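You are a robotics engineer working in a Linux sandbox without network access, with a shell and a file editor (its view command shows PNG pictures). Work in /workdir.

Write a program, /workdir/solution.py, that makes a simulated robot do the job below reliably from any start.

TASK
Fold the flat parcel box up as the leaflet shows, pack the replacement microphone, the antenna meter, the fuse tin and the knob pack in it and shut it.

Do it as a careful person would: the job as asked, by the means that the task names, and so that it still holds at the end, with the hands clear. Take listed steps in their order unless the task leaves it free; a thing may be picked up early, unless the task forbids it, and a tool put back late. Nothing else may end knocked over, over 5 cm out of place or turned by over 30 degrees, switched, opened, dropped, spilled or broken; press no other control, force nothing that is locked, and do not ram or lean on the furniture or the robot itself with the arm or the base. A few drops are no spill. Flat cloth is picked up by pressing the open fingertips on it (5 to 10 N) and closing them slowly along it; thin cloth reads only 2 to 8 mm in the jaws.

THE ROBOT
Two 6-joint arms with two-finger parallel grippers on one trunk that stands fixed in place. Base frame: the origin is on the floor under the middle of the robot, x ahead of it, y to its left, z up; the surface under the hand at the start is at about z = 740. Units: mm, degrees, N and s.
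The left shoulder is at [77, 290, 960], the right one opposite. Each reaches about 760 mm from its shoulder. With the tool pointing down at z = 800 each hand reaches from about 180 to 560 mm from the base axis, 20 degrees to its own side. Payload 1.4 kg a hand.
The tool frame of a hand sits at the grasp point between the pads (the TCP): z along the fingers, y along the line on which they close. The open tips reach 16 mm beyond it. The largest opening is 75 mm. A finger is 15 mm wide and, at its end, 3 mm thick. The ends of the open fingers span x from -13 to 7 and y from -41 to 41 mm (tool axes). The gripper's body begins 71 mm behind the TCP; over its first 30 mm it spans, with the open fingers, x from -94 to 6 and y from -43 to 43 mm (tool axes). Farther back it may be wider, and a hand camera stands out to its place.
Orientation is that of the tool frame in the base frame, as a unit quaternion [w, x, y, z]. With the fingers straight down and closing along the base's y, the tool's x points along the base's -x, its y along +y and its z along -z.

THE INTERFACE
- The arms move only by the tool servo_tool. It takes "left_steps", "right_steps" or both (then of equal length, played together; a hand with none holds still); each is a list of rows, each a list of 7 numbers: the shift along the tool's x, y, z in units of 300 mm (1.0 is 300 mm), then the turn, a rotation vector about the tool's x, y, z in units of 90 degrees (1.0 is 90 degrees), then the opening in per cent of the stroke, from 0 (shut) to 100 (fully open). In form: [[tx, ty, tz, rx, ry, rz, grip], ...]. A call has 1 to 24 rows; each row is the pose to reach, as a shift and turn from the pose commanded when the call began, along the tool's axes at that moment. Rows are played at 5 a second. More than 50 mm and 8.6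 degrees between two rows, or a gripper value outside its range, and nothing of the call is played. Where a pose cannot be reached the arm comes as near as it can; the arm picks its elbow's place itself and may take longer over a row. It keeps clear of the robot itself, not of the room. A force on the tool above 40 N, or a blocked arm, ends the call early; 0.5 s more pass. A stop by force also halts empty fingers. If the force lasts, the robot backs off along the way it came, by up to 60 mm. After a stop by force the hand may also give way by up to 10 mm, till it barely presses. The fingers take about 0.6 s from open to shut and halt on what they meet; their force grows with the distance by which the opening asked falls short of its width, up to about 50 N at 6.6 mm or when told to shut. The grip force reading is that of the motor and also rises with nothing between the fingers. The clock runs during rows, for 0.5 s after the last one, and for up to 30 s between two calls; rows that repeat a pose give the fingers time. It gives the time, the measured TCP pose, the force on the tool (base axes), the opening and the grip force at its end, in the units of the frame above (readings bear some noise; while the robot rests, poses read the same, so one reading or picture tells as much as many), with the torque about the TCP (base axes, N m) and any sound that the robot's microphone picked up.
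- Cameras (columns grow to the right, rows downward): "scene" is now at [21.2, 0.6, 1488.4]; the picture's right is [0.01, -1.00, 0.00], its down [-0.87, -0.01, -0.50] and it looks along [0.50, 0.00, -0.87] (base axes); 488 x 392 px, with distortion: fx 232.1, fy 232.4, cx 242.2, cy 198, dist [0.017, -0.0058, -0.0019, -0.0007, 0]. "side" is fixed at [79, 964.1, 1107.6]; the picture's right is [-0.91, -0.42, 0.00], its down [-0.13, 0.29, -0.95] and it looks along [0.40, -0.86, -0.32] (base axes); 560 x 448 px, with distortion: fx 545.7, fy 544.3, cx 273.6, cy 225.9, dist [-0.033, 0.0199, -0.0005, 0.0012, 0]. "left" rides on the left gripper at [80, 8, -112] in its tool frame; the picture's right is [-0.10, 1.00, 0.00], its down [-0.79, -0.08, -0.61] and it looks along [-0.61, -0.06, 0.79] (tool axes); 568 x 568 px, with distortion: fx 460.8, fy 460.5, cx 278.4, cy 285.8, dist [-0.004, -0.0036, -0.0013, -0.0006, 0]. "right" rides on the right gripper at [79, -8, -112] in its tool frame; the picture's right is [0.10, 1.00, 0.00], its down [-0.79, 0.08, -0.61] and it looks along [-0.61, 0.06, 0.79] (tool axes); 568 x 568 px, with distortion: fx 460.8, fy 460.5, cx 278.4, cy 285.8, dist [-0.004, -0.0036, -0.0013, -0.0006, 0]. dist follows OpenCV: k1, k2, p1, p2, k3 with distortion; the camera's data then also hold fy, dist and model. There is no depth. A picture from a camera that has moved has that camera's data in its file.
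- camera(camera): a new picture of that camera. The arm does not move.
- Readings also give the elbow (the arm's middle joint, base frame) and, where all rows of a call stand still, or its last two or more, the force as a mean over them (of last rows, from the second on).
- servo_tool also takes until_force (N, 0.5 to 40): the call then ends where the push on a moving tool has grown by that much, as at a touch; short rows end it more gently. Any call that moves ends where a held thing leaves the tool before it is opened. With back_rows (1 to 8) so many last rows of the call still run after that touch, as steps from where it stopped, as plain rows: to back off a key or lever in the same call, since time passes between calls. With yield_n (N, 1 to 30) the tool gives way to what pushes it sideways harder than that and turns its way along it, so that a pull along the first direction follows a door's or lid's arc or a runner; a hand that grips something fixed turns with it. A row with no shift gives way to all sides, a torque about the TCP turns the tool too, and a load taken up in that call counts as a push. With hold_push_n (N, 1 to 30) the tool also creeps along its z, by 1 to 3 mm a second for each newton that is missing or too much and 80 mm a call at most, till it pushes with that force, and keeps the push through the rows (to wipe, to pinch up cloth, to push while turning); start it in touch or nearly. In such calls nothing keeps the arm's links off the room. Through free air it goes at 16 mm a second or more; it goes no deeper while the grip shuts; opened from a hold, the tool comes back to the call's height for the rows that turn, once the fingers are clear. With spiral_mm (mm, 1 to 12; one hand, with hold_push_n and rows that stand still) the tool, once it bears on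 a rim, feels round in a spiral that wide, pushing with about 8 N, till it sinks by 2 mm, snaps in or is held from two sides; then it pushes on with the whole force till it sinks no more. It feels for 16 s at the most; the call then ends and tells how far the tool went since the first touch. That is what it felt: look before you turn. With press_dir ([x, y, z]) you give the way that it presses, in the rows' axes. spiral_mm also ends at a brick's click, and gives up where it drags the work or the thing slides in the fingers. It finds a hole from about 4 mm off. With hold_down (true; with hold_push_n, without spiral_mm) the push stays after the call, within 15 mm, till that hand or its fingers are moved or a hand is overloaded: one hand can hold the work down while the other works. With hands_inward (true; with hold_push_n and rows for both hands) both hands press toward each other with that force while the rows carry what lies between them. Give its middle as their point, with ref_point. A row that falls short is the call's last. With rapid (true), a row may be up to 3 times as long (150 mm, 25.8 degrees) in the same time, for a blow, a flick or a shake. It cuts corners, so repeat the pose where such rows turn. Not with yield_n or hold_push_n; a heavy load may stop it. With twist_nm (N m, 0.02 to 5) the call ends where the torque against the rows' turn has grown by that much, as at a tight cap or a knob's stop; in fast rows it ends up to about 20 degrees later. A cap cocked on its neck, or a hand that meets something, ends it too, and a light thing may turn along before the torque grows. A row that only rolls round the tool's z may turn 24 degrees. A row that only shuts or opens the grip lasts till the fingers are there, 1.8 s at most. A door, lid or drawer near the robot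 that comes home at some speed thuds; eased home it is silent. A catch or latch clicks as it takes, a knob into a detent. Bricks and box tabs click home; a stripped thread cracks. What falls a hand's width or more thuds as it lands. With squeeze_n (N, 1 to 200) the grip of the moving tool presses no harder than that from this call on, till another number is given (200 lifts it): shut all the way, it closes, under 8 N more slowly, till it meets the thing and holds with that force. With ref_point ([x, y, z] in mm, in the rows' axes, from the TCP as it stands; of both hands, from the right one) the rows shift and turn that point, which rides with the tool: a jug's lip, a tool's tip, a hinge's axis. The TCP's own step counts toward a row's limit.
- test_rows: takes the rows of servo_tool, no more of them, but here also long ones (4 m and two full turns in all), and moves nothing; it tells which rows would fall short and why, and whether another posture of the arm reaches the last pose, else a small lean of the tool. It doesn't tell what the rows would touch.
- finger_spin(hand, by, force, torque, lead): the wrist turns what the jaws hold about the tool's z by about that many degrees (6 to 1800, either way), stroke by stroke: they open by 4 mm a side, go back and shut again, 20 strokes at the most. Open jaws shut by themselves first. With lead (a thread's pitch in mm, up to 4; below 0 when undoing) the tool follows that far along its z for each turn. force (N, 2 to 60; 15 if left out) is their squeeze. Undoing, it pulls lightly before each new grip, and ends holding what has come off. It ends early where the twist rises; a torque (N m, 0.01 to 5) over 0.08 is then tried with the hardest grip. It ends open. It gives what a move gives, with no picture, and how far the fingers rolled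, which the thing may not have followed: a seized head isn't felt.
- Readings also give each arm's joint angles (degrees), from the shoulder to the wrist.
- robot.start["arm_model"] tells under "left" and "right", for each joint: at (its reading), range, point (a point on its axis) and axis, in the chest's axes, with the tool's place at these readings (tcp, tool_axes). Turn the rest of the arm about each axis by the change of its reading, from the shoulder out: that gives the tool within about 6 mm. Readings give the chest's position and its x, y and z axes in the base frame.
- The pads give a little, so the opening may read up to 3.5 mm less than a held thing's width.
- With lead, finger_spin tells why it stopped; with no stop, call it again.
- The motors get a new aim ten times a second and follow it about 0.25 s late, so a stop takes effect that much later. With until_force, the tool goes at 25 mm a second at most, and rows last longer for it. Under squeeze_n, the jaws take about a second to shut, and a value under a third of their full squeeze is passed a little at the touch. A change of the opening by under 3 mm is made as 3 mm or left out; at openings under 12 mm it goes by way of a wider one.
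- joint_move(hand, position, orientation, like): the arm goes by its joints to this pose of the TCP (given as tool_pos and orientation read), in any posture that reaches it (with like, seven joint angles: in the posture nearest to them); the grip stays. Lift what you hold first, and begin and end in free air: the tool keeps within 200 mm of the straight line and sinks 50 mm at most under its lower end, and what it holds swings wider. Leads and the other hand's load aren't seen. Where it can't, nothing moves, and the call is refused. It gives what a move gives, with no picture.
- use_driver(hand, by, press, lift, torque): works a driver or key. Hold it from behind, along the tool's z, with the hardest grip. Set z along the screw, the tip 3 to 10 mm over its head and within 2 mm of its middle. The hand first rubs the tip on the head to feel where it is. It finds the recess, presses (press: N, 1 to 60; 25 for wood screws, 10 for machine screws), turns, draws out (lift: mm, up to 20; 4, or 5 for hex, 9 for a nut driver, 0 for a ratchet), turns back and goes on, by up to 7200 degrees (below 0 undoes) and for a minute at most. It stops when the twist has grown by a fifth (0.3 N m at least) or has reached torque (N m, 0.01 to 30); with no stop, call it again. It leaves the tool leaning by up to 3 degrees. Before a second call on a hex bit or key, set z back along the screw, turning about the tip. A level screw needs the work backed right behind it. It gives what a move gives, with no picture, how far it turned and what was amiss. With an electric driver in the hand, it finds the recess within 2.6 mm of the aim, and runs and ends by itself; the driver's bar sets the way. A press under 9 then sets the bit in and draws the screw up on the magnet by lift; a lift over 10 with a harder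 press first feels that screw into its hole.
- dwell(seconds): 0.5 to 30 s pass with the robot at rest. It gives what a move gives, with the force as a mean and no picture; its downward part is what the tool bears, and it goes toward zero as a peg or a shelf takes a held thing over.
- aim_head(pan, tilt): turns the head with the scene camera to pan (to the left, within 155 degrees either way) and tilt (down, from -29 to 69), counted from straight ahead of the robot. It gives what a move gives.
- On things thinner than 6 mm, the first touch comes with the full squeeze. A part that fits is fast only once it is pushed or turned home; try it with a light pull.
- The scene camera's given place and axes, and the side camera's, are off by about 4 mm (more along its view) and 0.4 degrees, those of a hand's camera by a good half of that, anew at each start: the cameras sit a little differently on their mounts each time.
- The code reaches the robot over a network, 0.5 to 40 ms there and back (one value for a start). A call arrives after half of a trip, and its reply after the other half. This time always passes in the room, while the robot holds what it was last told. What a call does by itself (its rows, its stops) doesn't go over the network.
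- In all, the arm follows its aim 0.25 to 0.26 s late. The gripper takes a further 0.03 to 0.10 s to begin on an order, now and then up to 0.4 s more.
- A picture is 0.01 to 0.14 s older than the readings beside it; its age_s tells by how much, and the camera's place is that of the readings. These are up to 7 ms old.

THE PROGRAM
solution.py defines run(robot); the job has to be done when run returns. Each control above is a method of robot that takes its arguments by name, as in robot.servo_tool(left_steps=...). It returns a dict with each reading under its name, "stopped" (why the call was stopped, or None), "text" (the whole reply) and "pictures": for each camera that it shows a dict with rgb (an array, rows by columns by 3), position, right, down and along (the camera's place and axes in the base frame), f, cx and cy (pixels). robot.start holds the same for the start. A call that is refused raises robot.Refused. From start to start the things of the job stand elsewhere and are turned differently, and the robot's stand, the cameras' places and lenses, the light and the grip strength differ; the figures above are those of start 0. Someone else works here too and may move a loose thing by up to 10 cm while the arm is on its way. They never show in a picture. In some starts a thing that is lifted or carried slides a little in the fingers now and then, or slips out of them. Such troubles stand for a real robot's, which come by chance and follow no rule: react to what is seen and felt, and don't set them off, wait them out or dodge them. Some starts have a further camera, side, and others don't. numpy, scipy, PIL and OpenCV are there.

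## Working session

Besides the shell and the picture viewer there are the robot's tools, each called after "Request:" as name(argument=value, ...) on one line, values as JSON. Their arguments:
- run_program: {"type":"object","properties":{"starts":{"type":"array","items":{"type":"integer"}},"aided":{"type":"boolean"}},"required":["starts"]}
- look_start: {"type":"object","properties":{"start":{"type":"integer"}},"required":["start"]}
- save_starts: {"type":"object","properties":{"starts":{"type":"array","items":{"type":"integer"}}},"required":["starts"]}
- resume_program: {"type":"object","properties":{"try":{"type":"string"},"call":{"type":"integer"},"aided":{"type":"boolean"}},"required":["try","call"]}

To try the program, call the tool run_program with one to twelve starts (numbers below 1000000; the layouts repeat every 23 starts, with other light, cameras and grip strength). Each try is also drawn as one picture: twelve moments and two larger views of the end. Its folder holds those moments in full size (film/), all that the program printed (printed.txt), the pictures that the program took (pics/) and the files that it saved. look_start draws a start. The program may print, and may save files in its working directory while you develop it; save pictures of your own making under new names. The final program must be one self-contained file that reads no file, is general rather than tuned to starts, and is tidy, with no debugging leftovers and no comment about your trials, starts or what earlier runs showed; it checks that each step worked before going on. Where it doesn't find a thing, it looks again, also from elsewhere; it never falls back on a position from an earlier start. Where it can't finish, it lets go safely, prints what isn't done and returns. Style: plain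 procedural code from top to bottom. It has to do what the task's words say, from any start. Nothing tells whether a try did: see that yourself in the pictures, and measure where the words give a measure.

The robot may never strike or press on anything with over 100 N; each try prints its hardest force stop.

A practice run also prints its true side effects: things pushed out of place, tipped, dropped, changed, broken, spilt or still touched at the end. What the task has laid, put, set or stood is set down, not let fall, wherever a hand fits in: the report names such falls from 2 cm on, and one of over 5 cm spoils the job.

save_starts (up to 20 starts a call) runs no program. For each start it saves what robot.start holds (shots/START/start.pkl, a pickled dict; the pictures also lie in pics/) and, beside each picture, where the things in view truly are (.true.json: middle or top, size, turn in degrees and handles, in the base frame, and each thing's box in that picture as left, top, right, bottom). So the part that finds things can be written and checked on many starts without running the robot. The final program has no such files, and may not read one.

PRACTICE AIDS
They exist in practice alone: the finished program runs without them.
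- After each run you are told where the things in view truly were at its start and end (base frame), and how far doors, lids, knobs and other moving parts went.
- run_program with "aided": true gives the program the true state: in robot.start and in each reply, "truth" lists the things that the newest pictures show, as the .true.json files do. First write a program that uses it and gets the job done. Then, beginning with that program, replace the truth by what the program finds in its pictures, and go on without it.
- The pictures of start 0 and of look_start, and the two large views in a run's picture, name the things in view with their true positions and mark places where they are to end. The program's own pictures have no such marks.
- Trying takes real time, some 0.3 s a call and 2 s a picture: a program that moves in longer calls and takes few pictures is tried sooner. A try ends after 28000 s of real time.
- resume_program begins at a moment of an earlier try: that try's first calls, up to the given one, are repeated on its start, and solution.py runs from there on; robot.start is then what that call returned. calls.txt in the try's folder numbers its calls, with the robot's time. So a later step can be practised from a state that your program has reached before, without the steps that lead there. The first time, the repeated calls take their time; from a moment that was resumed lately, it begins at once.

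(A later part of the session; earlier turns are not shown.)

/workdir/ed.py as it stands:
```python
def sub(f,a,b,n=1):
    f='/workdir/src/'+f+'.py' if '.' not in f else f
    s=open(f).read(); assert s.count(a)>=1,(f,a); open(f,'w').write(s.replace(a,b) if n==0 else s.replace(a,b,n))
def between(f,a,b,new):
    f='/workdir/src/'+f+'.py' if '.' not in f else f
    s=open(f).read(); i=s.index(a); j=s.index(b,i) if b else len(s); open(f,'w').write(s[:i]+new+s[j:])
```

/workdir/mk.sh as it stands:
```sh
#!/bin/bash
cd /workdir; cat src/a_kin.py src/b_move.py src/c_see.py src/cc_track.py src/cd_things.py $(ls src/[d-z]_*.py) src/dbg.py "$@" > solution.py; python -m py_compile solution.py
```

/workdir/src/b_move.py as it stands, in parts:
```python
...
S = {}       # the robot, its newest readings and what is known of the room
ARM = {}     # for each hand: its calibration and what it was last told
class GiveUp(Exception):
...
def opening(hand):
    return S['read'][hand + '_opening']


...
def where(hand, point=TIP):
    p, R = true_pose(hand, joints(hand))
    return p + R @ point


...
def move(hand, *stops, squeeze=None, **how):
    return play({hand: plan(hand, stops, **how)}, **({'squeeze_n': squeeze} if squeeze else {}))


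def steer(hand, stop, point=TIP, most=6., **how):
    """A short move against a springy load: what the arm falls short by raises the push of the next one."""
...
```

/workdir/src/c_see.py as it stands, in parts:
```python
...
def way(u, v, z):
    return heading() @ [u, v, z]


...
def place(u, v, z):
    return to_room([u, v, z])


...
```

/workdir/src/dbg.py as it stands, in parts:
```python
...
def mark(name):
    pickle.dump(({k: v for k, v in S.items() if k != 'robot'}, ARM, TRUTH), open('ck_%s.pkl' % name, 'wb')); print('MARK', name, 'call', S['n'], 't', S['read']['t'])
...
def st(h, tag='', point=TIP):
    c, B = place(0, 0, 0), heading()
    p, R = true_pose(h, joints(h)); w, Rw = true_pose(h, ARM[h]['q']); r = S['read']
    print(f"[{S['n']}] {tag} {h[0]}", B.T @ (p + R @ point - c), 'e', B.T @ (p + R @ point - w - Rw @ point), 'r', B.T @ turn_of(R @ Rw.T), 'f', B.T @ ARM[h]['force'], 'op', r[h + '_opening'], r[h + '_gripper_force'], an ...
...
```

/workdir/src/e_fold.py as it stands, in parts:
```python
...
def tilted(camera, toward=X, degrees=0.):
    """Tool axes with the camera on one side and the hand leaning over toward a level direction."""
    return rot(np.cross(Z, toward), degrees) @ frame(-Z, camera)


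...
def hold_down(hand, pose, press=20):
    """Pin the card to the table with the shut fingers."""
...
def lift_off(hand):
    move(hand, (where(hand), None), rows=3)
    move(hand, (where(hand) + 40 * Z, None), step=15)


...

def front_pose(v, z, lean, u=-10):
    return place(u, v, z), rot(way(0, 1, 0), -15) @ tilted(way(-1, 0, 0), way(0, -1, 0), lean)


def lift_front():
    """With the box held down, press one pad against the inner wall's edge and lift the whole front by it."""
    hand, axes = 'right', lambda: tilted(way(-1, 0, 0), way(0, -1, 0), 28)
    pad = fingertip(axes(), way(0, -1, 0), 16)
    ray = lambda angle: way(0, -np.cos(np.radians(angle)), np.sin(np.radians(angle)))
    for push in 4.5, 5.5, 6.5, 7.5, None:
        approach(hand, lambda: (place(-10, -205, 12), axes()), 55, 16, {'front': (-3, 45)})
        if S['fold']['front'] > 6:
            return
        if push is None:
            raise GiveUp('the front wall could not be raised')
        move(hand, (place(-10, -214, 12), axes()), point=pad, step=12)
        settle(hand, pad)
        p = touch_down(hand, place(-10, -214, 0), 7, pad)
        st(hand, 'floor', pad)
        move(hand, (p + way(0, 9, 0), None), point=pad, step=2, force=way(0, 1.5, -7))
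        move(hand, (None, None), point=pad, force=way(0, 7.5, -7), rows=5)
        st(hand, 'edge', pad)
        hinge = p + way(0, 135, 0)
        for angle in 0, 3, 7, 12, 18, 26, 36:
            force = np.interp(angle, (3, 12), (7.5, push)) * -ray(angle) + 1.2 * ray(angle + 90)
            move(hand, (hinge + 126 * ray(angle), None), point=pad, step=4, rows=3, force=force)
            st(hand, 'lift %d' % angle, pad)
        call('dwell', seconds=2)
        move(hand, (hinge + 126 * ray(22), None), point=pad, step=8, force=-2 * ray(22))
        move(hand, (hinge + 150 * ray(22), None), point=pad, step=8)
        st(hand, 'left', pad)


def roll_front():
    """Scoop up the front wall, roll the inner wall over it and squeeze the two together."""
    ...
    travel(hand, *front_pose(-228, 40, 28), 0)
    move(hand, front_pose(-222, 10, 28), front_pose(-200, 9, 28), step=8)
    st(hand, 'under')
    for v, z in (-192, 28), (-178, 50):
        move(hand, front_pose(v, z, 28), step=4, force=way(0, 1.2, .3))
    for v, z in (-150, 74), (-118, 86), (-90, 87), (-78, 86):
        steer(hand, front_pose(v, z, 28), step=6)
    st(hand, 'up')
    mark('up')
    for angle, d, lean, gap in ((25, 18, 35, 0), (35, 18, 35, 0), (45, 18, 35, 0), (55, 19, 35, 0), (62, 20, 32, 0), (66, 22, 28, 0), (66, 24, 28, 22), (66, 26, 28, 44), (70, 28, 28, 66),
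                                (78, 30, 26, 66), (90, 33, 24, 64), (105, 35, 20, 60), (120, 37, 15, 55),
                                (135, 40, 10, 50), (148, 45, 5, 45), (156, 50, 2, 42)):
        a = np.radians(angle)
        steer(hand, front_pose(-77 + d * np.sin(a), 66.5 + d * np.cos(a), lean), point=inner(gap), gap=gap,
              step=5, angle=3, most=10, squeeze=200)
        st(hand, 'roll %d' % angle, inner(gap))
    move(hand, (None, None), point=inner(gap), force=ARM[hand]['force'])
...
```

```bash
cd /workdir && cat lg.sh && cat ed.py && cat lib.py && W=170 ./lg.sh 047 9 | tail -75
```

```text
#!/bin/bash
# lg.sh run start [from-pattern] : compact log
sed -n "/${3:-.}/,\$p" /workdir/runs/$1_start$2/log.txt | sed -E 's/\[ +/[/g; s/ +/ /g; s/\. /  /g; s/ +/ /g; s/ r \[[^]]*\] f/ f/; s/ f \[-?0 -?0 -?0\.?\]//; s/\(the readings.*//' | grep -v '^ *File\|^ *[~^]*$' | cut -c1-${W:-170}
def sub(f,a,b,n=1):
    f='/workdir/src/'+f+'.py' if '.' not in f else f
    s=open(f).read(); assert s.count(a)>=1,(f,a); open(f,'w').write(s.replace(a,b) if n==0 else s.replace(a,b,n))
def between(f,a,b,new):
    f='/workdir/src/'+f+'.py' if '.' not in f else f
    s=open(f).read(); i=s.index(a); j=s.index(b,i) if b else len(s); open(f,'w').write(s[:i]+new+s[j:])
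import glob
exec(''.join(open(f).read() for f in ['/workdir/src/a_kin.py','/workdir/src/b_move.py','/workdir/src/c_see.py','/workdir/src/cc_track.py','/workdir/src/cd_things.py']+sorted(glob.glob('/workdir/src/[d-z]_*.py'))))
import pickle,json,time,sys
from PIL import Image
np.set_printoptions(precision=2,suppress=True,linewidth=200)
TNAMES = {'front': 'front wall', 'top': 'wall top', 'inner': 'inner wall', 'back': 'back wall', 'lid': 'lid', 'flap': 'lid flap'}
for _e, _n in (('near', 'left'), ('far', 'right')):
    TNAMES.update({_e + ' side': _n + ' side', _e + ' wing': _n + ' lid wing', _e + ' front ear': _n + ' front ear', _e + ' back ear': _n + ' back ear'})
def load(l):
    ARM.update(l['arm']); S['box']=np.array(l['box'])
    T=l['truth']; S['fold']={k:T.get(v,{}).get('now',0.) for k,v in TNAMES.items()} if T else dict(l['fold'])
    p=prepare(l['pic'],l['cam'],{h:(l['q'][h],l['op'][h]) for h in SIDE})
    return p
def overlay(p,camera,pose,fold,scale=1):
    im=cv2.resize(p['rgb'],None,fx=scale,fy=scale,interpolation=cv2.INTER_CUBIC).copy()
    h=cv2.resize(p['hidden'],None,fx=scale,fy=scale,interpolation=cv2.INTER_NEAREST)
    cv2.drawContours(im,cv2.findContours(h,cv2.RETR_LIST,cv2.CHAIN_APPROX_NONE)[0],-1,(0,120,255),1)
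    m=visible_marks(p,camera,panel_frames(pose,fold),fold,MARK_PANEL>=0)
    for at,ac,b,line,rim in zip(m['at'],m['across'],m['band'],m['line'],m['rim']):
        a=((at+.5)*scale-.5); c=a+ac*b*scale
        cv2.circle(im,tuple(np.round(a).astype(int).tolist()),1,(255,0,255) if line else (0,255,0) if rim else (0,255,255),-1)
        if b>1: cv2.circle(im,tuple(np.round(c).astype(int).tolist()),1,(255,0,0),-1)
    return im
def sheet(ims,n,out='v/a.png',labels=None):
    H=max(i.shape[0] for i in ims); W=max(i.shape[1] for i in ims)
    im=np.zeros((((len(ims)-1)//n+1)*H,n*W,3),np.uint8)
    for i,t in enumerate(ims):
        t=np.ascontiguousarray(t)
        if labels: cv2.putText(t,labels[i],(2,14),0,.5,(255,255,0),1)
        im[i//n*H:i//n*H+t.shape[0],i%n*W:i%n*W+t.shape[1]]=t
    Image.fromarray(im).save(out)
resumed /workdir/runs/046_start9/ck_fold_front.pkl
MARK fold_front call 371 t 602.4
 look 375 left moved [-2.9 -1.4 0.2] share 0.82 n 166 err [-7.9 -3.2 -0.1]
[382] hold l [-7.3 52.9 -0.4] e [-7.3 2.9 -3.8] f [0 0 -24.] op 0.0 10.3 LBE=87 LFE=87 LS=85 RBE=87 RFE=87 RS=86 box [394, 174, 741] 0 0 
 look 386 right moved [0.3 2.5 0.3] share 0.93 n 161 err [-7.6 -0.7 0.2] front 0/0 u0.7 s0.9
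[391] floor r [-10.5 -217.2 -2 ] e [-0.5 -3.2 -1.1] f [0 0 -7.] op 15.8 0.0 box [394, 174, 741] 0 0 
[393] edge r [-5.8 -203.6 1.1] e [4.2 1.4 2 ] f [0 7.5 -7 ] op 16.5 1.6 box [394, 174, 741] 0 0 
[394] lift 0 r [-5.5 -202.7 2.8] e [4.5 2.3 3.7] f [0 7.5 1.2] op 16.8 2.9 box [394, 174, 741] 0 0 
[395] lift 3 r [-6 -202.9 3 ] e [4 1.9 -2.7] f [0 7.6 0.8] op 16.8 3.3 box [394, 174, 741] 0 0 
[396] lift 7 r [-5.7 -204 9.9] e [4.3 0 -4.6] f [-0 6.3 0.4] op 16.8 2.5 FW=2 box [394, 174, 741] 0 0 
[397] lift 12 r [-5.6 -203.1 20.3] e [4.4 -0.8 -5 ] f [0 4.7 0.2] op 16.5 1.2 FW=5 IW=2 WT=3 box [394, 174, 741] 0 0 
[398] lift 18 r [-4.9 -184.3 40.7] e [5.1 14.6 2.7] f [-0 4.7 -0.2] op 16.2 0.1 FW=0 IW=0 WT=0 box [394, 174, 741] 0 0 
[399] lift 26 r [-7.8 -177.3 55 ] e [2.2 15 0.7] f [0 4.6 -0.9] op 16.2 0.0 box [394, 174, 741] 0 0 
[400] lift 36 r [-9.7 -166.6 72.1] e [0.3 14.3 -1.1] f [0 4.3 -1.7] op 16.2 0.0 box [394, 174, 741] 0 0 
[403] left r [-12.2 -216.1 52.8] e [-2.2 2 -2.5] op 16.2 0.1 box [394, 174, 741] 0 0 
 look 407 right moved [2.2 0.4 -0 ] share 0.93 n 161 err [-5.5 -0.5 0 ] front 1/0 u0.6 s0.9
[416] floor r [-10.6 -216.7 -1.8] e [-0.6 -2.7 -1.1] f [0 0 -7.] op 15.8 0.0 box [394, 174, 741] 0 0 
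[418] edge r [-7.7 -203.9 1.3] e [2.3 1.1 1.9] f [0 7.5 -7 ] op 16.8 2.8 box [394, 174, 741] 0 0 
[419] lift 0 r [-7.3 -203 3 ] e [2.7 2 3.6] f [0 7.5 1.2] op 16.8 3.6 box [394, 174, 741] 0 0 
[420] lift 3 r [-7.5 -203.1 4.5] e [2.5 1.7 -1.4] f [0 7.6 0.8] op 16.8 3.4 box [394, 174, 741] 0 0 
[421] lift 7 r [-7.5 -203.2 13.2] e [2.5 0.9 -1.5] f [0 6.7 0.4] op 16.8 2.3 FW=3 box [394, 174, 741] 0 0 
[422] lift 12 r [-7.3 -202.3 23.6] e [2.7 -0 -2 ] f [-0 5.6 0 ] op 16.5 1.2 FW=6 IW=3 WT=3 box [394, 174, 741] 0 0 
[423] lift 18 r [-7.1 -198.9 35 ] e [2.9 -0 -3.4] f [-0 5.6 -0.6] op 16.5 2.4 FW=9 IW=6 WT=6 box [394, 174, 741] 0 0 
[424] lift 26 r [-7.3 -192 51.1] e [2.7 0.3 -3.5] f [-0 5.5 -1.3] op 16.5 2.2 FW=13 IW=9 WT=10 box [394, 174, 741] 0 0 
[425] lift 36 r [-15.5 -169.6 70.7] e [-5.5 11.4 -2.8] f [0 5.2 -2.3] op 16.2 0.1 FW=1 IW=0 WT=-1 box [394, 174, 741] 0 0 
[428] left r [-9.9 -216.5 56.3] e [0.1 1.6 0.8] op 16.2 0.1 box [394, 174, 741] 0 0 
 look 435 right moved [-1.1 0.3 -0.1] share 0.91 n 149 err [-6.5 -0.2 -0 ] front 1/2 u0.6 s0.9
[443] floor r [-11.3 -217.5 -1.6] e [-1.3 -3.5 -0.3] f [0 0 -7.] op 15.8 0.2 box [394, 174, 741] 0 0 
[445] edge r [-8.3 -204 0.9] e [1.7 1 2.1] f [-0 7.5 -7 ] op 16.8 1.7 box [394, 174, 741] 0 0 
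[446] lift 0 r [-7.9 -203.1 2.5] e [2.1 1.9 3.8] f [-0 7.5 1.2] op 16.8 3.2 box [394, 174, 741] 0 0 
[447] lift 3 r [-7.5 -203.2 4.9] e [2.5 1.6 -0.5] f [-0 7.6 0.8] op 16.8 3.1 box [394, 174, 741] 0 0 
[448] lift 7 r [-7.2 -203.1 11.7] e [2.8 1 -2.4] f [-0 7.1 0.3] op 16.8 2.6 FW=4 box [394, 174, 741] 0 0 
[449] lift 12 r [-7.7 -201.4 23.2] e [2.3 0.8 -1.8] f [-0 6.6 -0.2] op 16.8 2.5 FW=7 IW=2 WT=2 box [394, 174, 741] 0 0 
[450] lift 18 r [-8 -198.7 34.5] e [2 0.1 -3.2] f [0 6.6 -0.9] op 16.8 2.0 FW=10 IW=4 WT=5 box [394, 174, 741] 0 0 
[451] lift 26 r [-8.1 -190 50.5] e [1.9 2.3 -3.5] f [-0 6.4 -1.8] op 16.5 1.9 FW=16 IW=8 WT=9 box [394, 174, 741] 0 0 
[452] lift 36 r [-7.8 -179.5 67.7] e [2.2 1.5 -5.1] f [-0 6 -2.8] op 16.5 2.0 FW=23 IW=10 WT=11 box [394, 174, 741] 0 0 
[455] left r [-8 -219.6 54.5] e [2 -1.6 -0.4] op 16.2 0.1 FW=7 IW=0 WT=0 box [394, 174, 741] 0 0 
 look 458 right moved [0.8 0 0.2] share 0.94 n 163 err [-5.7 -0.4 0.3] front 8/8 u0.6 s0.9
[460] under r [-13.6 -204.1 6.7] e [-3.6 -4.1 -2.3] op 0.0 37.2 box [394, 174, 741] 0 0 
[466] up r [-11.3 -74.4 87.9] e [-1.3 3.6 1.9] f [0.1 2.5 -1.1] op 0.0 36.7 FW=85 IW=4 LFE=89 RFE=89 WT=23 box [394, 174, 741] 0 0 
MARK up call 466 t 729.0
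[467] roll 25 r [-10.9 -66.7 85.7] e [-0.9 2.7 2.9] f [0.3 2.3 -1.4] op 0.0 36.4 FW=90 LFE=91 WT=26 box [394, 174, 741] 0 0 
[468] roll 35 r [-11 -66.5 85.9] e [-1 0.2 4.6] f [0.6 2.9 -2.3] op 0.0 36.7 box [394, 174, 741] 0 0 
[469] roll 45 r [-11.2 -63.2 83 ] e [-1.2 1 3.8] f [0.9 3.2 -2.9] op 0.0 36.9 IW=7 RFE=90 WT=33 box [394, 174, 741] 0 0 
[470] roll 55 r [-10.3 -61.1 81.9] e [-0.3 0.4 4.5] f [1.2 3.7 -3.8] op 0.0 36.6 IW=9 WT=37 box [394, 174, 741] 0 0 
[471] roll 62 r [-10.9 -58.4 79 ] e [-0.9 0.9 3.1] f [1.4 3.9 -4.3] op 0.0 36.6 LFE=92 RFE=93 WT=45 box [394, 174, 741] 0 0 
[472] roll 66 r [-10.9 -56.8 76.7] e [-0.9 0.1 1.2] f [1.5 4.1 -4.5] op 0.0 36.6 WT=51 box [394, 174, 741] 0 0 
[473] roll 66 r [-9.5 -45.9 83.6] e [0.5 9.1 7.3] f [1.6 3.2 -4.8] op 21.8 0.1 RFE=94 box [394, 174, 741] 0 0 
[474] roll 66 r [-9.3 -37.1 88.6] e [0.7 16.1 11.6] f [1.6 1.5 -4.9] op 43.9 0.0 box [394, 174, 741] 0 0 
[475] roll 70 r [-5.7 -45.1 82.3] e [4.3 5.6 6.2] f [1.3 0.9 -5.1] op 66.0 1.3 FW=89 IW=10 LFE=91 RFE=90 WT=56 box [394, 174, 741] 0 0 
[476] roll 78 r [-6.6 -42.9 76.3] e [3.4 4.7 3.5] f [1 0.3 -5 ] op 66.0 1.5 WT=63 box [394, 174, 741] 0 0 
[477] roll 90 r [-6.5 -41.7 67.4] e [3.5 2.3 0.9] f [0.6 -0.1 -4.7] op 63.4 1.7 LS=87 WT=76 box [394, 174, 741] 0 0 
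[478] roll 105 r [-6.7 -41.1 59.8] e [3.3 2.1 2.4] f [0.4 -0.3 -4.8] op 60.4 1.7 IW=12 LFE=93 LS=88 RFE=92 RS=88 WT=86 box [394, 174, 741] 0 0 ROOM 39
[479] roll 120 r [-7.6 -43.3 51.3] e [2.4 1.7 3.3] f [0.3 -0.3 -5.1] op 54.8 0.8 IW=15 LFE=90 LS=90 RFE=90 RS=90 WT=97 box [394, 174, 741] 0 0 ROOM 35
[480] roll 135 r [-7.3 -45.3 45.3] e [2.7 3.4 7.1] f [0.3 -0.1 -6 ] op 49.8 0.6 IW=26 box [394, 174, 741] 0 0 ROOM 33
[481] roll 148 r [-8.5 -46.7 26.4] e [1.5 6.5 -1.9] f [0 -1 -5.2] op 45.2 1.1 IW=47 box [394, 174, 741] 0 0 ROOM 30
[482] roll 156 r [-9.9 -51.5 18.5] e [0.1 5.1 -2.3] f [-0.1 -1.7 -4.4] op 42.2 0.8 IW=58 box [394, 174, 741] 0 0 ROOM 32
[484] squeezed r [-8.3 -75.2 19.5] e [1.7 -3.2 3.5] f [0 0 -2.] op 8.6 50.9 FW=90 IW=107 WT=73 box [394, 174, 741] 0 0 ROOM 26
[485] squeezed r [-7.9 -74.8 20 ] e [2.1 -2.8 4 ] f [0 0 -2.] op 8.6 51.0 box [394, 174, 741] 0 0 ROOM 26
MARK squeezed call 485 t 749.4
[486] light 7 r [-7.1 -75.5 21.7] e [0.9 -0.7 1.7] op 9.2 8.4 box [394, 174, 741] 0 0 ROOM 29
 NOTE 487 None [('heard', 'click, click')]
[487] push r [-10.1 -75.9 11.9] e [-2.2 -1.1 -0.1] f [0 0 -12.] op 9.6 9.7 IW=99 WT=80 box [394, 174, 741] 0 0 ROOM 28
[488] eased r [-6.5 -75.8 15.8] e [3.6 0.1 3.9] op 9.2 8.9 box [394, 174, 741] 0 0 ROOM 28
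MARK fold_lid call 494 t 766.3
UNTIL FW=89 IW=98 LBE=87 LFE=89 LS=89 RBE=87 RFE=89 RS=89 WT=80 box [394, 174, 741] 0 0
```

```bash
cd /workdir && cat > e1.py <<'EOF'
from ed import *
sub('e_fold','for push in 4.5, 5.5, 6.5, 7.5, None:','for push in 6.7, 7.5, 6.2, 8, None:')
sub('e_fold','for angle in 0, 3, 7, 12, 18, 26, 36:','for angle in 0, 3, 7, 12, 18, 26, 35, 43:')
sub('e_fold',"""            st(hand, 'lift %d' % angle, pad)
""","""        st(hand, 'lift', pad)
""")
sub('e_fold',"hinge + 126 * ray(22), None), point=pad, step=8, force=-2 * ray(22))","hinge + 126 * ray(24), None), point=pad, step=8, force=-2 * ray(24))")
sub('e_fold',"hinge + 150 * ray(22)","hinge + 150 * ray(24)")
between('e_fold','    mark(\'up\')','\n\n# ----' if 0 else None,'''    for angle, d, lean, gap in ROLL:
        a = np.radians(angle)
        steer(hand, front_pose(-77 + d * np.sin(a), 66.5 + d * np.cos(a), lean), point=inner(gap), gap=gap,
              step=5, angle=3, most=10, squeeze=200)
        if angle in (62, 90, 120, 156): st(hand, 'roll %d' % angle, inner(gap))
    move(hand, (None, None), point=inner(gap), force=ARM[hand]['force'])


def seat_front(clicks):
    """Squeeze the two walls together and, holding them lightly, rub the inner one down till its tabs click."""
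    hand = 'right'
    for press in 12, 16, 20:
        move(hand, front_pose(-72, 17, 0), gap=0, squeeze=200, rows=5, force=-2 * Z, rest=6)
        st(hand, 'squeezed')
        if S['clicks'] >= clicks or abs(opening(hand) - 9) > 2.5:
            break
        p = where(hand)
        move(hand, (p, None), gap=0, squeeze=7, rest=3)
        move(hand, (p - 8 * Z, None), force=-press * Z, rows=4, rest=1)
        st(hand, 'rubbed')
        move(hand, (where(hand), None), rows=3)
        if S['clicks'] >= clicks:
            break
        move(hand, front_pose(-75, 24, 0), gap=15, rows=3, rest=1)
    move(hand, front_pose(-75, 16, 0), gap=34, rows=3, rest=2)
    move(hand, front_pose(-78, 70, 6), front_pose(-85, 100, 12))


def fold_front():
    hold_down('left', lambda: (place(0, 50, 0), tilted(way(0, 1, 0), way(0, 1, 0), 30)), 24)
    lift_front()
    clicks = S['clicks'] + 2
    for _ in range(3):
        roll_front()
        seat_front(clicks)
        if S['clicks'] >= clicks:
            break
    else:
        raise GiveUp('the tabs of the front wall did not click home')
    S['fold'].update(front=90, top=81, inner=99)
    lift_off('left')
''')
sub('e_fold','''def front_pose(''','''# The inner fingertip's way over the front wall's top: its angle and distance from it, the hand's lean and opening.
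ROLL = [(25, 18, 35, 0), (35, 18, 35, 0), (45, 18, 35, 0), (55, 19, 35, 0), (62, 20, 32, 0), (66, 22, 28, 0),
        (66, 24, 28, 22), (66, 26, 28, 44), (70, 28, 28, 66), (78, 30, 26, 66), (90, 33, 24, 64), (105, 35, 20, 60),
        (120, 37, 15, 55), (135, 40, 10, 50), (148, 45, 5, 45), (156, 50, 2, 42)]


def front_pose(''')
EOF
python e1.py && sed -n '/the double front wall/,$p' src/e_fold.py | tail -50 | head -20; echo "UNTIL='pack'" > x_u.py; ./mk.sh x_u.py
```

```text
    inner = lambda gap: fingertip(front_pose(0, 0, 0)[1], inward, gap)
    travel(hand, *front_pose(-228, 40, 28), 0)
    move(hand, front_pose(-222, 10, 28), front_pose(-200, 9, 28), step=8)
    st(hand, 'under')
    for v, z in (-192, 28), (-178, 50):
        move(hand, front_pose(v, z, 28), step=4, force=way(0, 1.2, .3))
    for v, z in (-150, 74), (-118, 86), (-90, 87), (-78, 86):
        steer(hand, front_pose(v, z, 28), step=6)
    st(hand, 'up')
    for angle, d, lean, gap in ROLL:
        a = np.radians(angle)
        steer(hand, front_pose(-77 + d * np.sin(a), 66.5 + d * np.cos(a), lean), point=inner(gap), gap=gap,
              step=5, angle=3, most=10, squeeze=200)
        if angle in (62, 90, 120, 156): st(hand, 'roll %d' % angle, inner(gap))
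    move(hand, (None, None), point=inner(gap), force=ARM[hand]['force'])


def seat_front(clicks):
    """Squeeze the two walls together and, holding them lightly, rub the inner one down till its tabs click."""
    hand = 'right'
```

Request:
resume_program(try="047_start9", call=494, aided=true)

```text
start 9: the program ran to its end; ended at 1057 s after 162 calls; force stops 0; side effects: none; picture: runs/048_start9/film.png
truly, at the start (base frame, mm): flat parcel box middle [395.0, 96.0, 741.0], turned 1.0 degrees; replacement microphone middle [210.0, -207.0, 752.0], turned -85.0 degrees; flat parcel box inside top [395.0, 98.0, 743.0], turned 1.0 degrees; antenna meter middle [361.0, -182.0, 751.0], turned -97.0 degrees; fuse tin middle [390.0, -312.0, 749.0], turned -36.0 degrees; knob pack middle [468.0, -173.0, 750.0], turned 159.0 degrees; flat parcel box left front ear middle [270.0, -12.0, 741.0], turned to -0.0 degrees (shut 90.0, open 0.0); flat parcel box left side middle [268.0, 93.0, 741.0], turned to 0.0 degrees (shut 90.0, open 0.0); flat parcel box front wall middle [398.0, -14.0, 741.0], turned to -0.0 degrees (shut 90.0, open 0.0); flat parcel box wall top middle [398.0, -48.0, 741.0], turned to -0.0 degrees (shut 90.0, open 0.0); flat parcel box left back ear middle [265.0, 198.0, 741.0], turned to 0.0 degrees (shut 90.0, open 0.0); flat parcel box inner wall middle [399.0, -81.0, 741.0], turned to -0.0 degrees (shut 90.0, open 0.0); flat parcel box back wall middle [392.0, 206.0, 741.0], turned to -0.0 degrees (shut 90.0, open 0.0); flat parcel box right front ear middle [524.0, -6.0, 741.0], turned to -0.0 degrees (shut 90.0, open 0.0); flat parcel box right side middle [522.0, 99.0, 741.0], turned to -0.0 degrees (shut 90.0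, open 0.0); flat parcel box left lid wing middle [275.0, 311.0, 741.0], turned to 0.0 degrees (shut 90.0, open 0.0)
truly, at the end (base frame, mm): flat parcel box middle [396.0, 68.0, 741.0], turned 5.0 degrees; replacement microphone middle [210.0, -207.0, 752.0], turned -85.0 degrees; flat parcel box inside top [395.0, 70.0, 743.0], turned 5.0 degrees; antenna meter middle [361.0, -182.0, 751.0], turned -97.0 degrees; fuse tin middle [390.0, -312.0, 749.0], turned -36.0 degrees; knob pack middle [468.0, -173.0, 750.0], turned 159.0 degrees; flat parcel box wall top middle [403.0, -8.0, 803.0], turned to 81.3 degrees (shut 90.0, open 0.0); flat parcel box inner wall middle [402.0, -4.0, 773.0], turned to 98.0 degrees (shut 90.0, open 0.0); flat parcel box left front ear middle [336.0, -14.0, 772.0], turned to 89.6 degrees (shut 90.0, open 0.0); flat parcel box front wall middle [403.0, -11.0, 772.0], turned to 89.6 degrees (shut 90.0, open 0.0); flat parcel box left side middle [299.0, 59.0, 772.0], turned to 89.4 degrees (shut 90.0, open 0.0); flat parcel box right front ear middle [470.0, -1.0, 772.0], turned to 89.6 degrees (shut 90.0, open 0.0); flat parcel box right side middle [492.0, 77.0, 772.0], turned to 89.6 degrees (shut 90.0, open 0.0); flat parcel box left back ear middle [321.0, 139.0, 772.0], turned to 87.1 degrees (shut 90.0, open 0.0); flat parcel box right back ear middle [455.0, 151.0, 772.0], turned to 87.5 degrees (shut 90.0, open 0.0); flat parcel box back wall middle [386.0, 175.0, 754.0], turned to 24.6 degrees (shut 90.0, open 0.0)
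truly, parts that move: flat parcel box left front ear turns from 90 (shut) to 0 (open) degrees: -0 at the start, -0 to 93.9 on the way, 89.6 at the end; flat parcel box left side turns from 90 (shut) to 0 (open) degrees: 0 at the start, 0 to 90.1 on the way, 89.4 at the end; flat parcel box front wall turns from 90 (shut) to 0 (open) degrees: -0 at the start, -1 to 90.6 on the way, 89.6 at the end; flat parcel box wall top turns from 90 (shut) to 0 (open) degrees: -0 at the start, -1.3 to 97.2 on the way, 81.3 at the end; flat parcel box left back ear turns from 90 (shut) to 0 (open) degrees: 0 at the start, 0 to 87.5 on the way, 87.1 at the end; flat parcel box inner wall turns from 90 (shut) to 0 (open) degrees: -0 at the start, -1.1 to 107.1 on the way, 98 at the end; flat parcel box back wall turns from 90 (shut) to 0 (open) degrees: -0 at the start, -1 to 44.1 on the way, 24.6 at the end; flat parcel box right front ear turns from 90 (shut) to 0 (open) degrees: -0 at the start, -0 to 94.7 on the way, 89.6 at the end
UNTIL t 1056.8 calls 656
```

```bash
cd /workdir; W=210 ./lg.sh 048 9
```

```text
resumed /workdir/runs/047_start9/ck_fold_lid.pkl
MARK fold_lid call 494 t 766.3
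 look 499 right moved [0.6 0.3 -0 ] share 0.91 n 156 err [-5.1 -0.1 0.3]
[501] around r [-10.3 -75.7 41.9] e [-0.3 0.1 -0.1] op 45.2 0.0 FW=89 IW=98 LBE=87 LFE=89 LS=89 RBE=87 RFE=89 RS=89 WT=80 box [394, 174, 741] 0 0 ROOM 28
[502] gripped r [-10.2 -76.7 40.2] e [-0.2 -0.9 -1.8] op 8.9 36.5 box [394, 174, 741] 0 0 
[509] carried r [-13.8 -78.9 36.2] e [-3.5 -2.3 -4.1] f [0 0 -12.] op 8.9 35.9 IW=99 box [408, 76, 741] 8 0 
 look 513 left moved [-0.2 -4.2 -0.4] share 0.70 n 64 err [-6.2 -2.8 0.3] flap 1/0 u2.2 s0.6
[521] press l [-12.9 284.2 2.6] e [-2.9 0.9 -1.1] f [0 0 -12.] op 67.3 0.1 box [408, 76, 741] 7 0 
[523] sq l [-12.6 288 3 ] e [-2.6 2 -0.6] f [0 0 -12.] op 53.5 6.9 box [408, 76, 741] 7 0 
[525] roll 44 l [-13.4 290.7 5.7] e [-3.4 3.5 0.2] f [0 0 -12.] op 48.2 11.8 LF=46 box [408, 76, 741] 7 0 
 look 531 left moved [1 0.1 -0.2] share 0.71 n 71 err [-5.2 -2.7 0.1] flap 21/20 u1.9 s0.6
 look 535 left moved [-1.9 -3.3 -0.2] share 0.84 n 184 err [-7.1 -6 -0.2] flap 21/20 u1.1 s0.6
[537] around l [-14.5 310.4 23.9] e [0.5 0.7 0.4] op 45.2 0.1 LF=21 box [408, 76, 741] 7 0 
[538] gripped l [-13 310.1 24.7] e [2 0.5 1.1] op 2.6 21.2 LF=45 box [408, 76, 741] 7 0 
[544] back set l [-3.9 38.7 238.8] e [11.1 2.9 2.6] f [-0 -1.2 2 ] op 2.6 21.8 L=10 LF=3 box [405, 77, 743] 9 1 ROOM 10
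[545] lid l [-4.6 41.7 234.4] e [10.4 -1.1 -0.7] f [-1.2 -0.6 -5.5] op 2.6 21.5 L=12 LF=5 box [405, 77, 741] 9 0 ROOM 10
[546] lid l [-5 45.7 235.5] e [10 -4.8 1.3] f [-2.3 -0.3 -5.6] op 2.3 22.4 LF=7 box [405, 77, 741] 9 0 ROOM 12
[547] lid l [-5.7 61.5 236.6] e [9.3 -1.1 5.5] f [-3.2 -0.2 -6.7] op 2.3 21.6 L=10 LF=14 box [405, 77, 741] 9 0 ROOM 17
[548] lid l [-6.5 77.1 233.5] e [8.5 6.2 7.9] f [-4.1 -0.8 -8 ] op 2.6 21.6 L=18 LF=21 box [405, 77, 741] 9 0 ROOM 23
[549] lid l [-7.5 74.1 219.2] e [7.5 -3.6 -1.2] f [-5 -0.7 -7.6] op 2.6 21.2 L=53 LF=9 box [405, 77, 741] 9 0 ROOM 27
[550] lid l [-8.4 76.3 211.8] e [6.6 -4.4 -5.6] f [-5.9 -0.6 -6.2] op 2.6 21.6 L=63 LF=6 box [405, 77, 741] 9 0 ROOM 31
[551] lid l [-9.4 76.4 211.9] e [5.6 -4.3 -5.5] f [-6.7 -0.4 -4.8] op 2.6 21.4 box [405, 77, 741] 9 0 ROOM 31
 look 559 left moved [2 5.2 2.1] share 0.84 n 228 err [-0.7 -2.2 -0.1] back 45/44 u1.1 s0.7 lid 26/26 u1.2 s0.7 flap 14/13 u1.1 s0.7
[568] carried r [-16.5 -72.7 35.6] e [-2.8 -0.5 -4.8] f [0 0 -12.] op 8.9 36.1 BW=42 L=26? LF=13? box [407, 71, 741] 27 0 
 look 576 left moved [2.5 -1.6 -0.6] share 0.97 n 62 err [0.8 -2.5 -0.1] back 43/44 u2.1 s1.0 lid 26/25 u2.3 s1.0
[582] around l [-132.4 161.3 142.9] e [0.6 0.4 -0.7] op 67.0 0.1 box [407, 71, 741] 26 0 
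[583] gripped l [-132.9 162.5 141.2] e [0.1 1.6 -2.3] op 2.3 21.1 L=27 box [407, 71, 741] 26 0 
[587] wing l [-59.2 104.9 159.6] e [-5.6 2.8 -1.5] op 2.6 21.7 LLW=152 L=24 LF=-24 box [406, 71, 742] 26 1 
 look 593 left moved [-2.6 0.7 -0.2] share 0.84 n 114 err [-1.5 -2 -0.3] NW 92/88 u0.8 s1.0 back 45/44 u2.0 s0.8 lid 26/25 u2.3 s0.7
 look 598 left moved [-3.3 1.1 0 ] share 0.81 n 96 err [-4.6 -0.9 -0.1] back 48/46 u1.5 s0.6 lid 19/23 u1.8 s0.5
[601] around l [134.3 163.7 143.2] e [1.3 0.6 -1.3] op 66.3 0.0 LLW=88? LF=-3 box [406, 71, 741] 26 0 
[602] gripped l [134.6 163.3 143.1] e [1.6 0.2 -1.4] op 2.6 21.8 box [406, 71, 741] 26 0 
[606] wing l [56.6 108 158.1] e [3 5.9 -3 ] op 2.3 21.0 L=36 LF=-17 RLW=153 box [406, 71, 741] 27 0 
 look 612 left moved [2 -1.1 0.8] share 0.73 n 245 err [-2.1 -2 0.5] FW 82/89 u1.0 s0.5 back 44/42 u1.1 s0.6 lid 16/25 u0.9 s0.6
[621] carried r [-18.6 -74.6 36.4] e [-3.7 -0.5 -3.1] f [0 0 -12.] op 8.9 35.7 L=25? LF=-3? RLW=88? box [404, 113, 742] -3 0 
 look 625 left moved [-2.4 -0.5 0.1] share 0.91 n 196 err [-1.4 -3.5 0.1] back 42/42 u1.0 s0.9 lid 28/27 u1.1 s0.9 flap -3/-3 u1.0 s0.8
 look 630 left moved [-0.8 1.1 -0.1] share 0.93 n 184 err [-2.2 -2.3 0 ] back 42/42 u0.9 s0.9 lid 28/28 u1.1 s0.9 flap -3/-3 u0.9 s0.8
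[633] around l [-22.6 187.2 208.9] e [-0.6 -0.1 -1 ] op 66.3 0.0 L=28 box [404, 113, 742] -3 0 
[634] gripped l [-22.8 187.5 209.5] e [-0.8 0.2 -0.4] op 2.3 21.6 box [404, 113, 742] -3 0 
[637] flap l [-28.4 235.6 122 ] e [-6.4 2.6 -1.8] f [0 3 1.] op 2.6 22.0 L=25 LF=103 box [405, 113, 742] -3 0 
 look 643 left moved [-0 0.7 -0.1] share 0.93 n 179 err [-3 -1.6 -0.1] back 27/25 u1.2 s0.9 lid 30/32 u1.5 s0.9 flap 61/58 u0.8 s1.0
[650] carried r [-16 -74.5 36.4] e [-3.8 0.6 -4.3] f [0 0 -12.] op 8.9 36.2 BW=24 L=32? LF=58? box [396, 68, 741] 5 0 
MARK pack call 656 t 1056.8
UNTIL BW=24 FW=89 IW=98 LBE=87 LFE=89 LLW=88? LS=89 L=32? LF=58? RBE=87 RFE=89 RLW=88? RS=89 WT=81 box [396, 68, 741] 5 0
```

View /workdir/runs/048_start9/film.png

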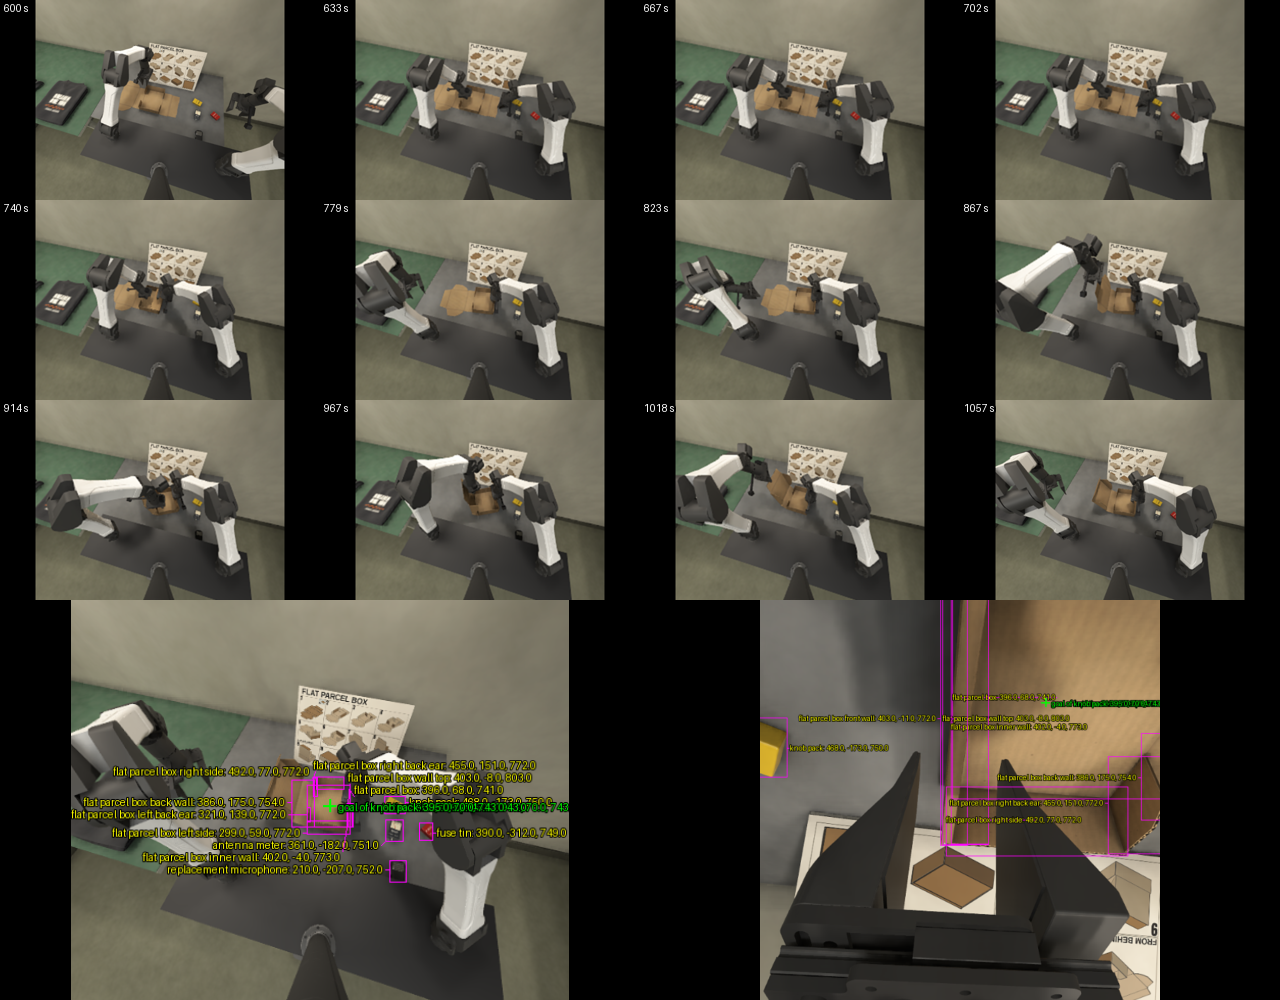

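```bash
cd /workdir && ./mk.sh
```

```text
(no output)
```

Request:
resume_program(try="048_start9", call=656, aided=true)

```text
start 9: the program ran to its end; ended at 1306 s after 180 calls; force stops 0; side effects: none; picture: runs/049_start9/film.png
truly, at the start (base frame, mm): flat parcel box middle [395.0, 96.0, 741.0], turned 1.0 degrees; replacement microphone middle [210.0, -207.0, 752.0], turned -85.0 degrees; flat parcel box inside top [395.0, 98.0, 743.0], turned 1.0 degrees; antenna meter middle [361.0, -182.0, 751.0], turned -97.0 degrees; fuse tin middle [390.0, -312.0, 749.0], turned -36.0 degrees; knob pack middle [468.0, -173.0, 750.0], turned 159.0 degrees; flat parcel box left front ear middle [270.0, -12.0, 741.0], turned to -0.0 degrees (shut 90.0, open 0.0); flat parcel box left side middle [268.0, 93.0, 741.0], turned to 0.0 degrees (shut 90.0, open 0.0); flat parcel box front wall middle [398.0, -14.0, 741.0], turned to -0.0 degrees (shut 90.0, open 0.0); flat parcel box wall top middle [398.0, -48.0, 741.0], turned to -0.0 degrees (shut 90.0, open 0.0); flat parcel box left back ear middle [265.0, 198.0, 741.0], turned to 0.0 degrees (shut 90.0, open 0.0); flat parcel box inner wall middle [399.0, -81.0, 741.0], turned to -0.0 degrees (shut 90.0, open 0.0); flat parcel box back wall middle [392.0, 206.0, 741.0], turned to -0.0 degrees (shut 90.0, open 0.0); flat parcel box right front ear middle [524.0, -6.0, 741.0], turned to -0.0 degrees (shut 90.0, open 0.0); flat parcel box right side middle [522.0, 99.0, 741.0], turned to -0.0 degrees (shut 90.0, open 0.0); flat parcel box left lid wing middle [275.0, 311.0, 741.0], turned to 0.0 degrees (shut 90.0, open 0.0)
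truly, at the end (base frame, mm): flat parcel box middle [396.0, 68.0, 741.0], turned 5.0 degrees; replacement microphone middle [210.0, -207.0, 752.0], turned -85.0 degrees; flat parcel box inside top [395.0, 70.0, 743.0], turned 5.0 degrees; antenna meter middle [361.0, -182.0, 751.0], turned -97.0 degrees; fuse tin middle [352.0, 104.0, 752.0], turned -83.0 degrees; knob pack middle [441.0, 52.0, 753.0], turned 95.0 degrees; flat parcel box lid flap middle [376.0, 272.0, 914.0], turned to 58.0 degrees (shut 90.0, open 0.0); flat parcel box left lid wing middle [289.0, 216.0, 845.0], turned to 88.3 degrees (shut 90.0, open 0.0); flat parcel box lid middle [379.0, 243.0, 829.0], turned to 32.2 degrees (shut 90.0, open 0.0); flat parcel box right lid wing middle [473.0, 234.0, 845.0], turned to 88.7 degrees (shut 90.0, open 0.0); flat parcel box back wall middle [386.0, 175.0, 754.0], turned to 24.6 degrees (shut 90.0, open 0.0); flat parcel box left back ear middle [321.0, 140.0, 772.0], turned to 84.5 degrees (shut 90.0, open 0.0); flat parcel box right back ear middle [455.0, 151.0, 772.0], turned to 87.5 degrees (shut 90.0, open 0.0); flat parcel box left side middle [299.0, 59.0, 772.0], turned to 89.4 degrees (shut 90.0, open 0.0)
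truly, parts that move: flat parcel box left front ear turns from 90 (shut) to 0 (open) degrees: -0 at the start, -0 to -0 on the way, -0 at the end; flat parcel box left side turns from 90 (shut) to 0 (open) degrees: 0 at the start, 0 to 89.7 on the way, 89.4 at the end; flat parcel box front wall turns from 90 (shut) to 0 (open) degrees: -0 at the start, -0 to 90.4 on the way, 89.6 at the end; flat parcel box wall top turns from 90 (shut) to 0 (open) degrees: -0 at the start, -0 to 81.6 on the way, 81.3 at the end; flat parcel box left back ear turns from 90 (shut) to 0 (open) degrees: 0 at the start, 0 to 90 on the way, 84.5 at the end; flat parcel box inner wall turns from 90 (shut) to 0 (open) degrees: -0 at the start, -0 to 99.7 on the way, 98 at the end; flat parcel box back wall turns from 90 (shut) to 0 (open) degrees: -0 at the start, -1 to 90.4 on the way, 24.6 at the end; flat parcel box right front ear turns from 90 (shut) to 0 (open) degrees: -0 at the start, -0 to -0 on the way, -0 at the end
FAILED in pack: GiveUp('not all the things could be packed') t 1305.8 calls 836
```

```bash
cd /workdir; W=210 ./lg.sh 049 9
```

```text
resumed /workdir/runs/048_start9/ck_pack.pkl
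MARK pack call 656 t 1056.8
 spot fuse tin [383.6 -309.1 54 ] 0.96
 spot knob pack [459.6 -171.1 72 ] 0.95
 spot microphone [351.6 -181.1 354 ] 0.6
 spot antenna meter [205.6 -205.1 1 ] 0.46
 sight 663 fuse tin [380.6 -314.1 54 ] score 1.04 err [-9.4 -2.1 0 ]
[668] around fuse tin (180, 8, 0) r [-46.1 -379.9 4 ] e [0.2 -1.3 1.3] op 62.7 0.0 BW=24 FW=89 IW=98 LBE=87 LFE=89? LLW=88 LS=89 L=32 LF=58 RBE=87? RFE=89? RLW=88 RS=89? WT=81 box [396, 68, 741] 5 0 
[669] took r [-46.9 -379.5 2.9] e [-0.6 -0.8 0.2] op 37.3 22.7 box [396, 68, 741] 5 0 
[675] over r [-47.6 32.2 87.8] e [-0.2 0.2 0 ] op 37.3 22.5 box [396, 68, 741] 5 0 
 in hand [2 -1 -2.] 0.73
 look 676 right moved [-0.6 3.2 0.5] share 0.90 n 147 err [-3.4 1.2 0.1]
[684] down r [-49.2 34.5 7.9] e [0 1.4 4.2] op 37.3 22.7 box [396, 68, 741] 5 0 
 sight 692 fuse tin [347.6 103.7 8 ] score 1.02 err [-4.4 -0.3 1 ]
 look 692 right moved [-0.8 0.3 0 ] share 0.84 n 168 err [-4.2 1.6 0.2]
 sight 695 knob pack [460.6 -174.1 69 ] score 1.16 err [-7.4 -1.1 0 ]
[699] around knob pack (180, 16, 0) r [41.1 -249.9 2.7] e [-4.1 -0.5 -0.9] op 65.3 0.1 LBE=84? box [396, 68, 741] 5 0 
[700] took r [44.8 -249.1 3.3] e [-0.3 0.3 -0.3] op 39.6 21.9 box [396, 68, 741] 5 0 
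[706] over r [41.6 -24 88.4] e [-0.2 1 -0.2] op 39.6 21.4 box [396, 68, 741] 5 0 
 in hand [1 -2 0.] 0.81
 look 707 right moved [-0.9 -1.4 0.2] share 0.94 n 113 err [-5.1 0.2 0.3]
[714] down r [41.6 -20.9 7.4] e [0.6 2 2.8] op 39.6 21.1 box [396, 68, 741] 5 0 
 sight 725 knob pack [437 52.5 6 ] score 1.20 err [-4 0.5 1 ]
 look 725 right moved [0 -0.6 0.1] share 0.87 n 109 err [-5.1 -0.4 0.4]
 sight 728 microphone IS antenna meter [352.6 -184.1 354 ] score 0.78 err [-8.4 -2.1 1 ]
 spot microphone [351.6 -181.1 354 ] 0.6
 spot antenna meter [205.6 -205.1 1 ] 0.46
 sight 736 microphone IS antenna meter [353.6 -184.1 355 ] score 0.79 err [-7.4 -2.1 2 ]
 spot microphone [351.6 -181.1 354 ] 0.6
 spot antenna meter [205.6 -205.1 3 ] 0.46
 sight 743 microphone IS antenna meter [351.6 -184.1 355 ] score 0.77 err [-9.4 -2.1 2 ]
 spot microphone [351.6 -181.1 354 ] 0.6
 spot antenna meter [205.6 -205.1 3 ] 0.47
 sight 751 microphone IS antenna meter [353.6 -183.1 353 ] score 0.77 err [-7.4 -1.1 0 ]
 spot microphone [351.6 -181.1 354 ] 0.6
 spot antenna meter [205.6 -205.1 1 ] 0.46
 sight 759 microphone IS antenna meter [352.6 -184.1 355 ] score 0.78 err [-8.4 -2.1 2 ]
 spot microphone [351.6 -181.1 354 ] 0.59
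 spot antenna meter [205.6 -205.1 3 ] 0.47
 sight 767 microphone IS antenna meter [353.6 -184.1 353 ] score 0.77 err [-7.4 -2.1 0 ]
 spot microphone [351.6 -181.1 354 ] 0.6
 spot antenna meter [205.6 -205.1 3 ] 0.46
 sight 774 microphone IS antenna meter [351.6 -184.1 354 ] score 0.77 err [-9.4 -2.1 1 ]
 spot microphone [351.6 -181.1 354 ] 0.6
 spot antenna meter [205.6 -205.1 1 ] 0.46
 sight 783 microphone IS antenna meter [353.6 -184.1 353 ] score 0.78 err [-7.4 -2.1 0 ]
 spot microphone [351.6 -181.1 354 ] 0.59
 spot antenna meter [205.6 -205.1 1 ] 0.46
 sight 791 microphone IS antenna meter [352.6 -184.1 354 ] score 0.77 err [-8.4 -2.1 1 ]
 spot microphone [351.6 -181.1 354 ] 0.6
 spot antenna meter [205.6 -205.1 3 ] 0.46
 sight 799 microphone IS antenna meter [352.6 -184.1 353 ] score 0.77 err [-8.4 -2.1 0 ]
 spot microphone [351.6 -181.1 354 ] 0.6
 spot antenna meter [205.6 -205.1 3 ] 0.46
 sight 806 microphone IS antenna meter [351.6 -184.1 355 ] score 0.78 err [-9.4 -2.1 2 ]
 spot microphone [351.6 -181.1 354 ] 0.6
 spot antenna meter [205.6 -205.1 3 ] 0.46
 sight 815 microphone IS antenna meter [353.6 -184.1 355 ] score 0.79 err [-7.4 -2.1 2 ]
 spot microphone [351.6 -181.1 354 ] 0.6
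 spot antenna meter [205.6 -205.1 1 ] 0.46
 sight 822 microphone IS antenna meter [350.6 -183.1 354 ] score 0.76 err [-10.4 -1.1 1 ]
 spot microphone [351.6 -181.1 354 ] 0.6
 spot antenna meter [205.6 -205.1 3 ] 0.46
 sight 830 microphone IS antenna meter [352.6 -184.1 355 ] score 0.78 err [-8.4 -2.1 2 ]
 spot microphone [351.6 -181.1 354 ] 0.59
 spot antenna meter [205.6 -205.1 1 ] 0.46
Traceback (most recent call last):
<run_path>.GiveUp: not all the things could be packed
FAILED in pack: GiveUp('not all the things could be packed') BW=24 FW=89? IW=98? LBE=84 LFE=89? LLW=88 LS=89 L=32 LF=58 RBE=87 RFE=89? RLW=88 RS=89? WT=81? box [396, 68, 741] 5 0
```

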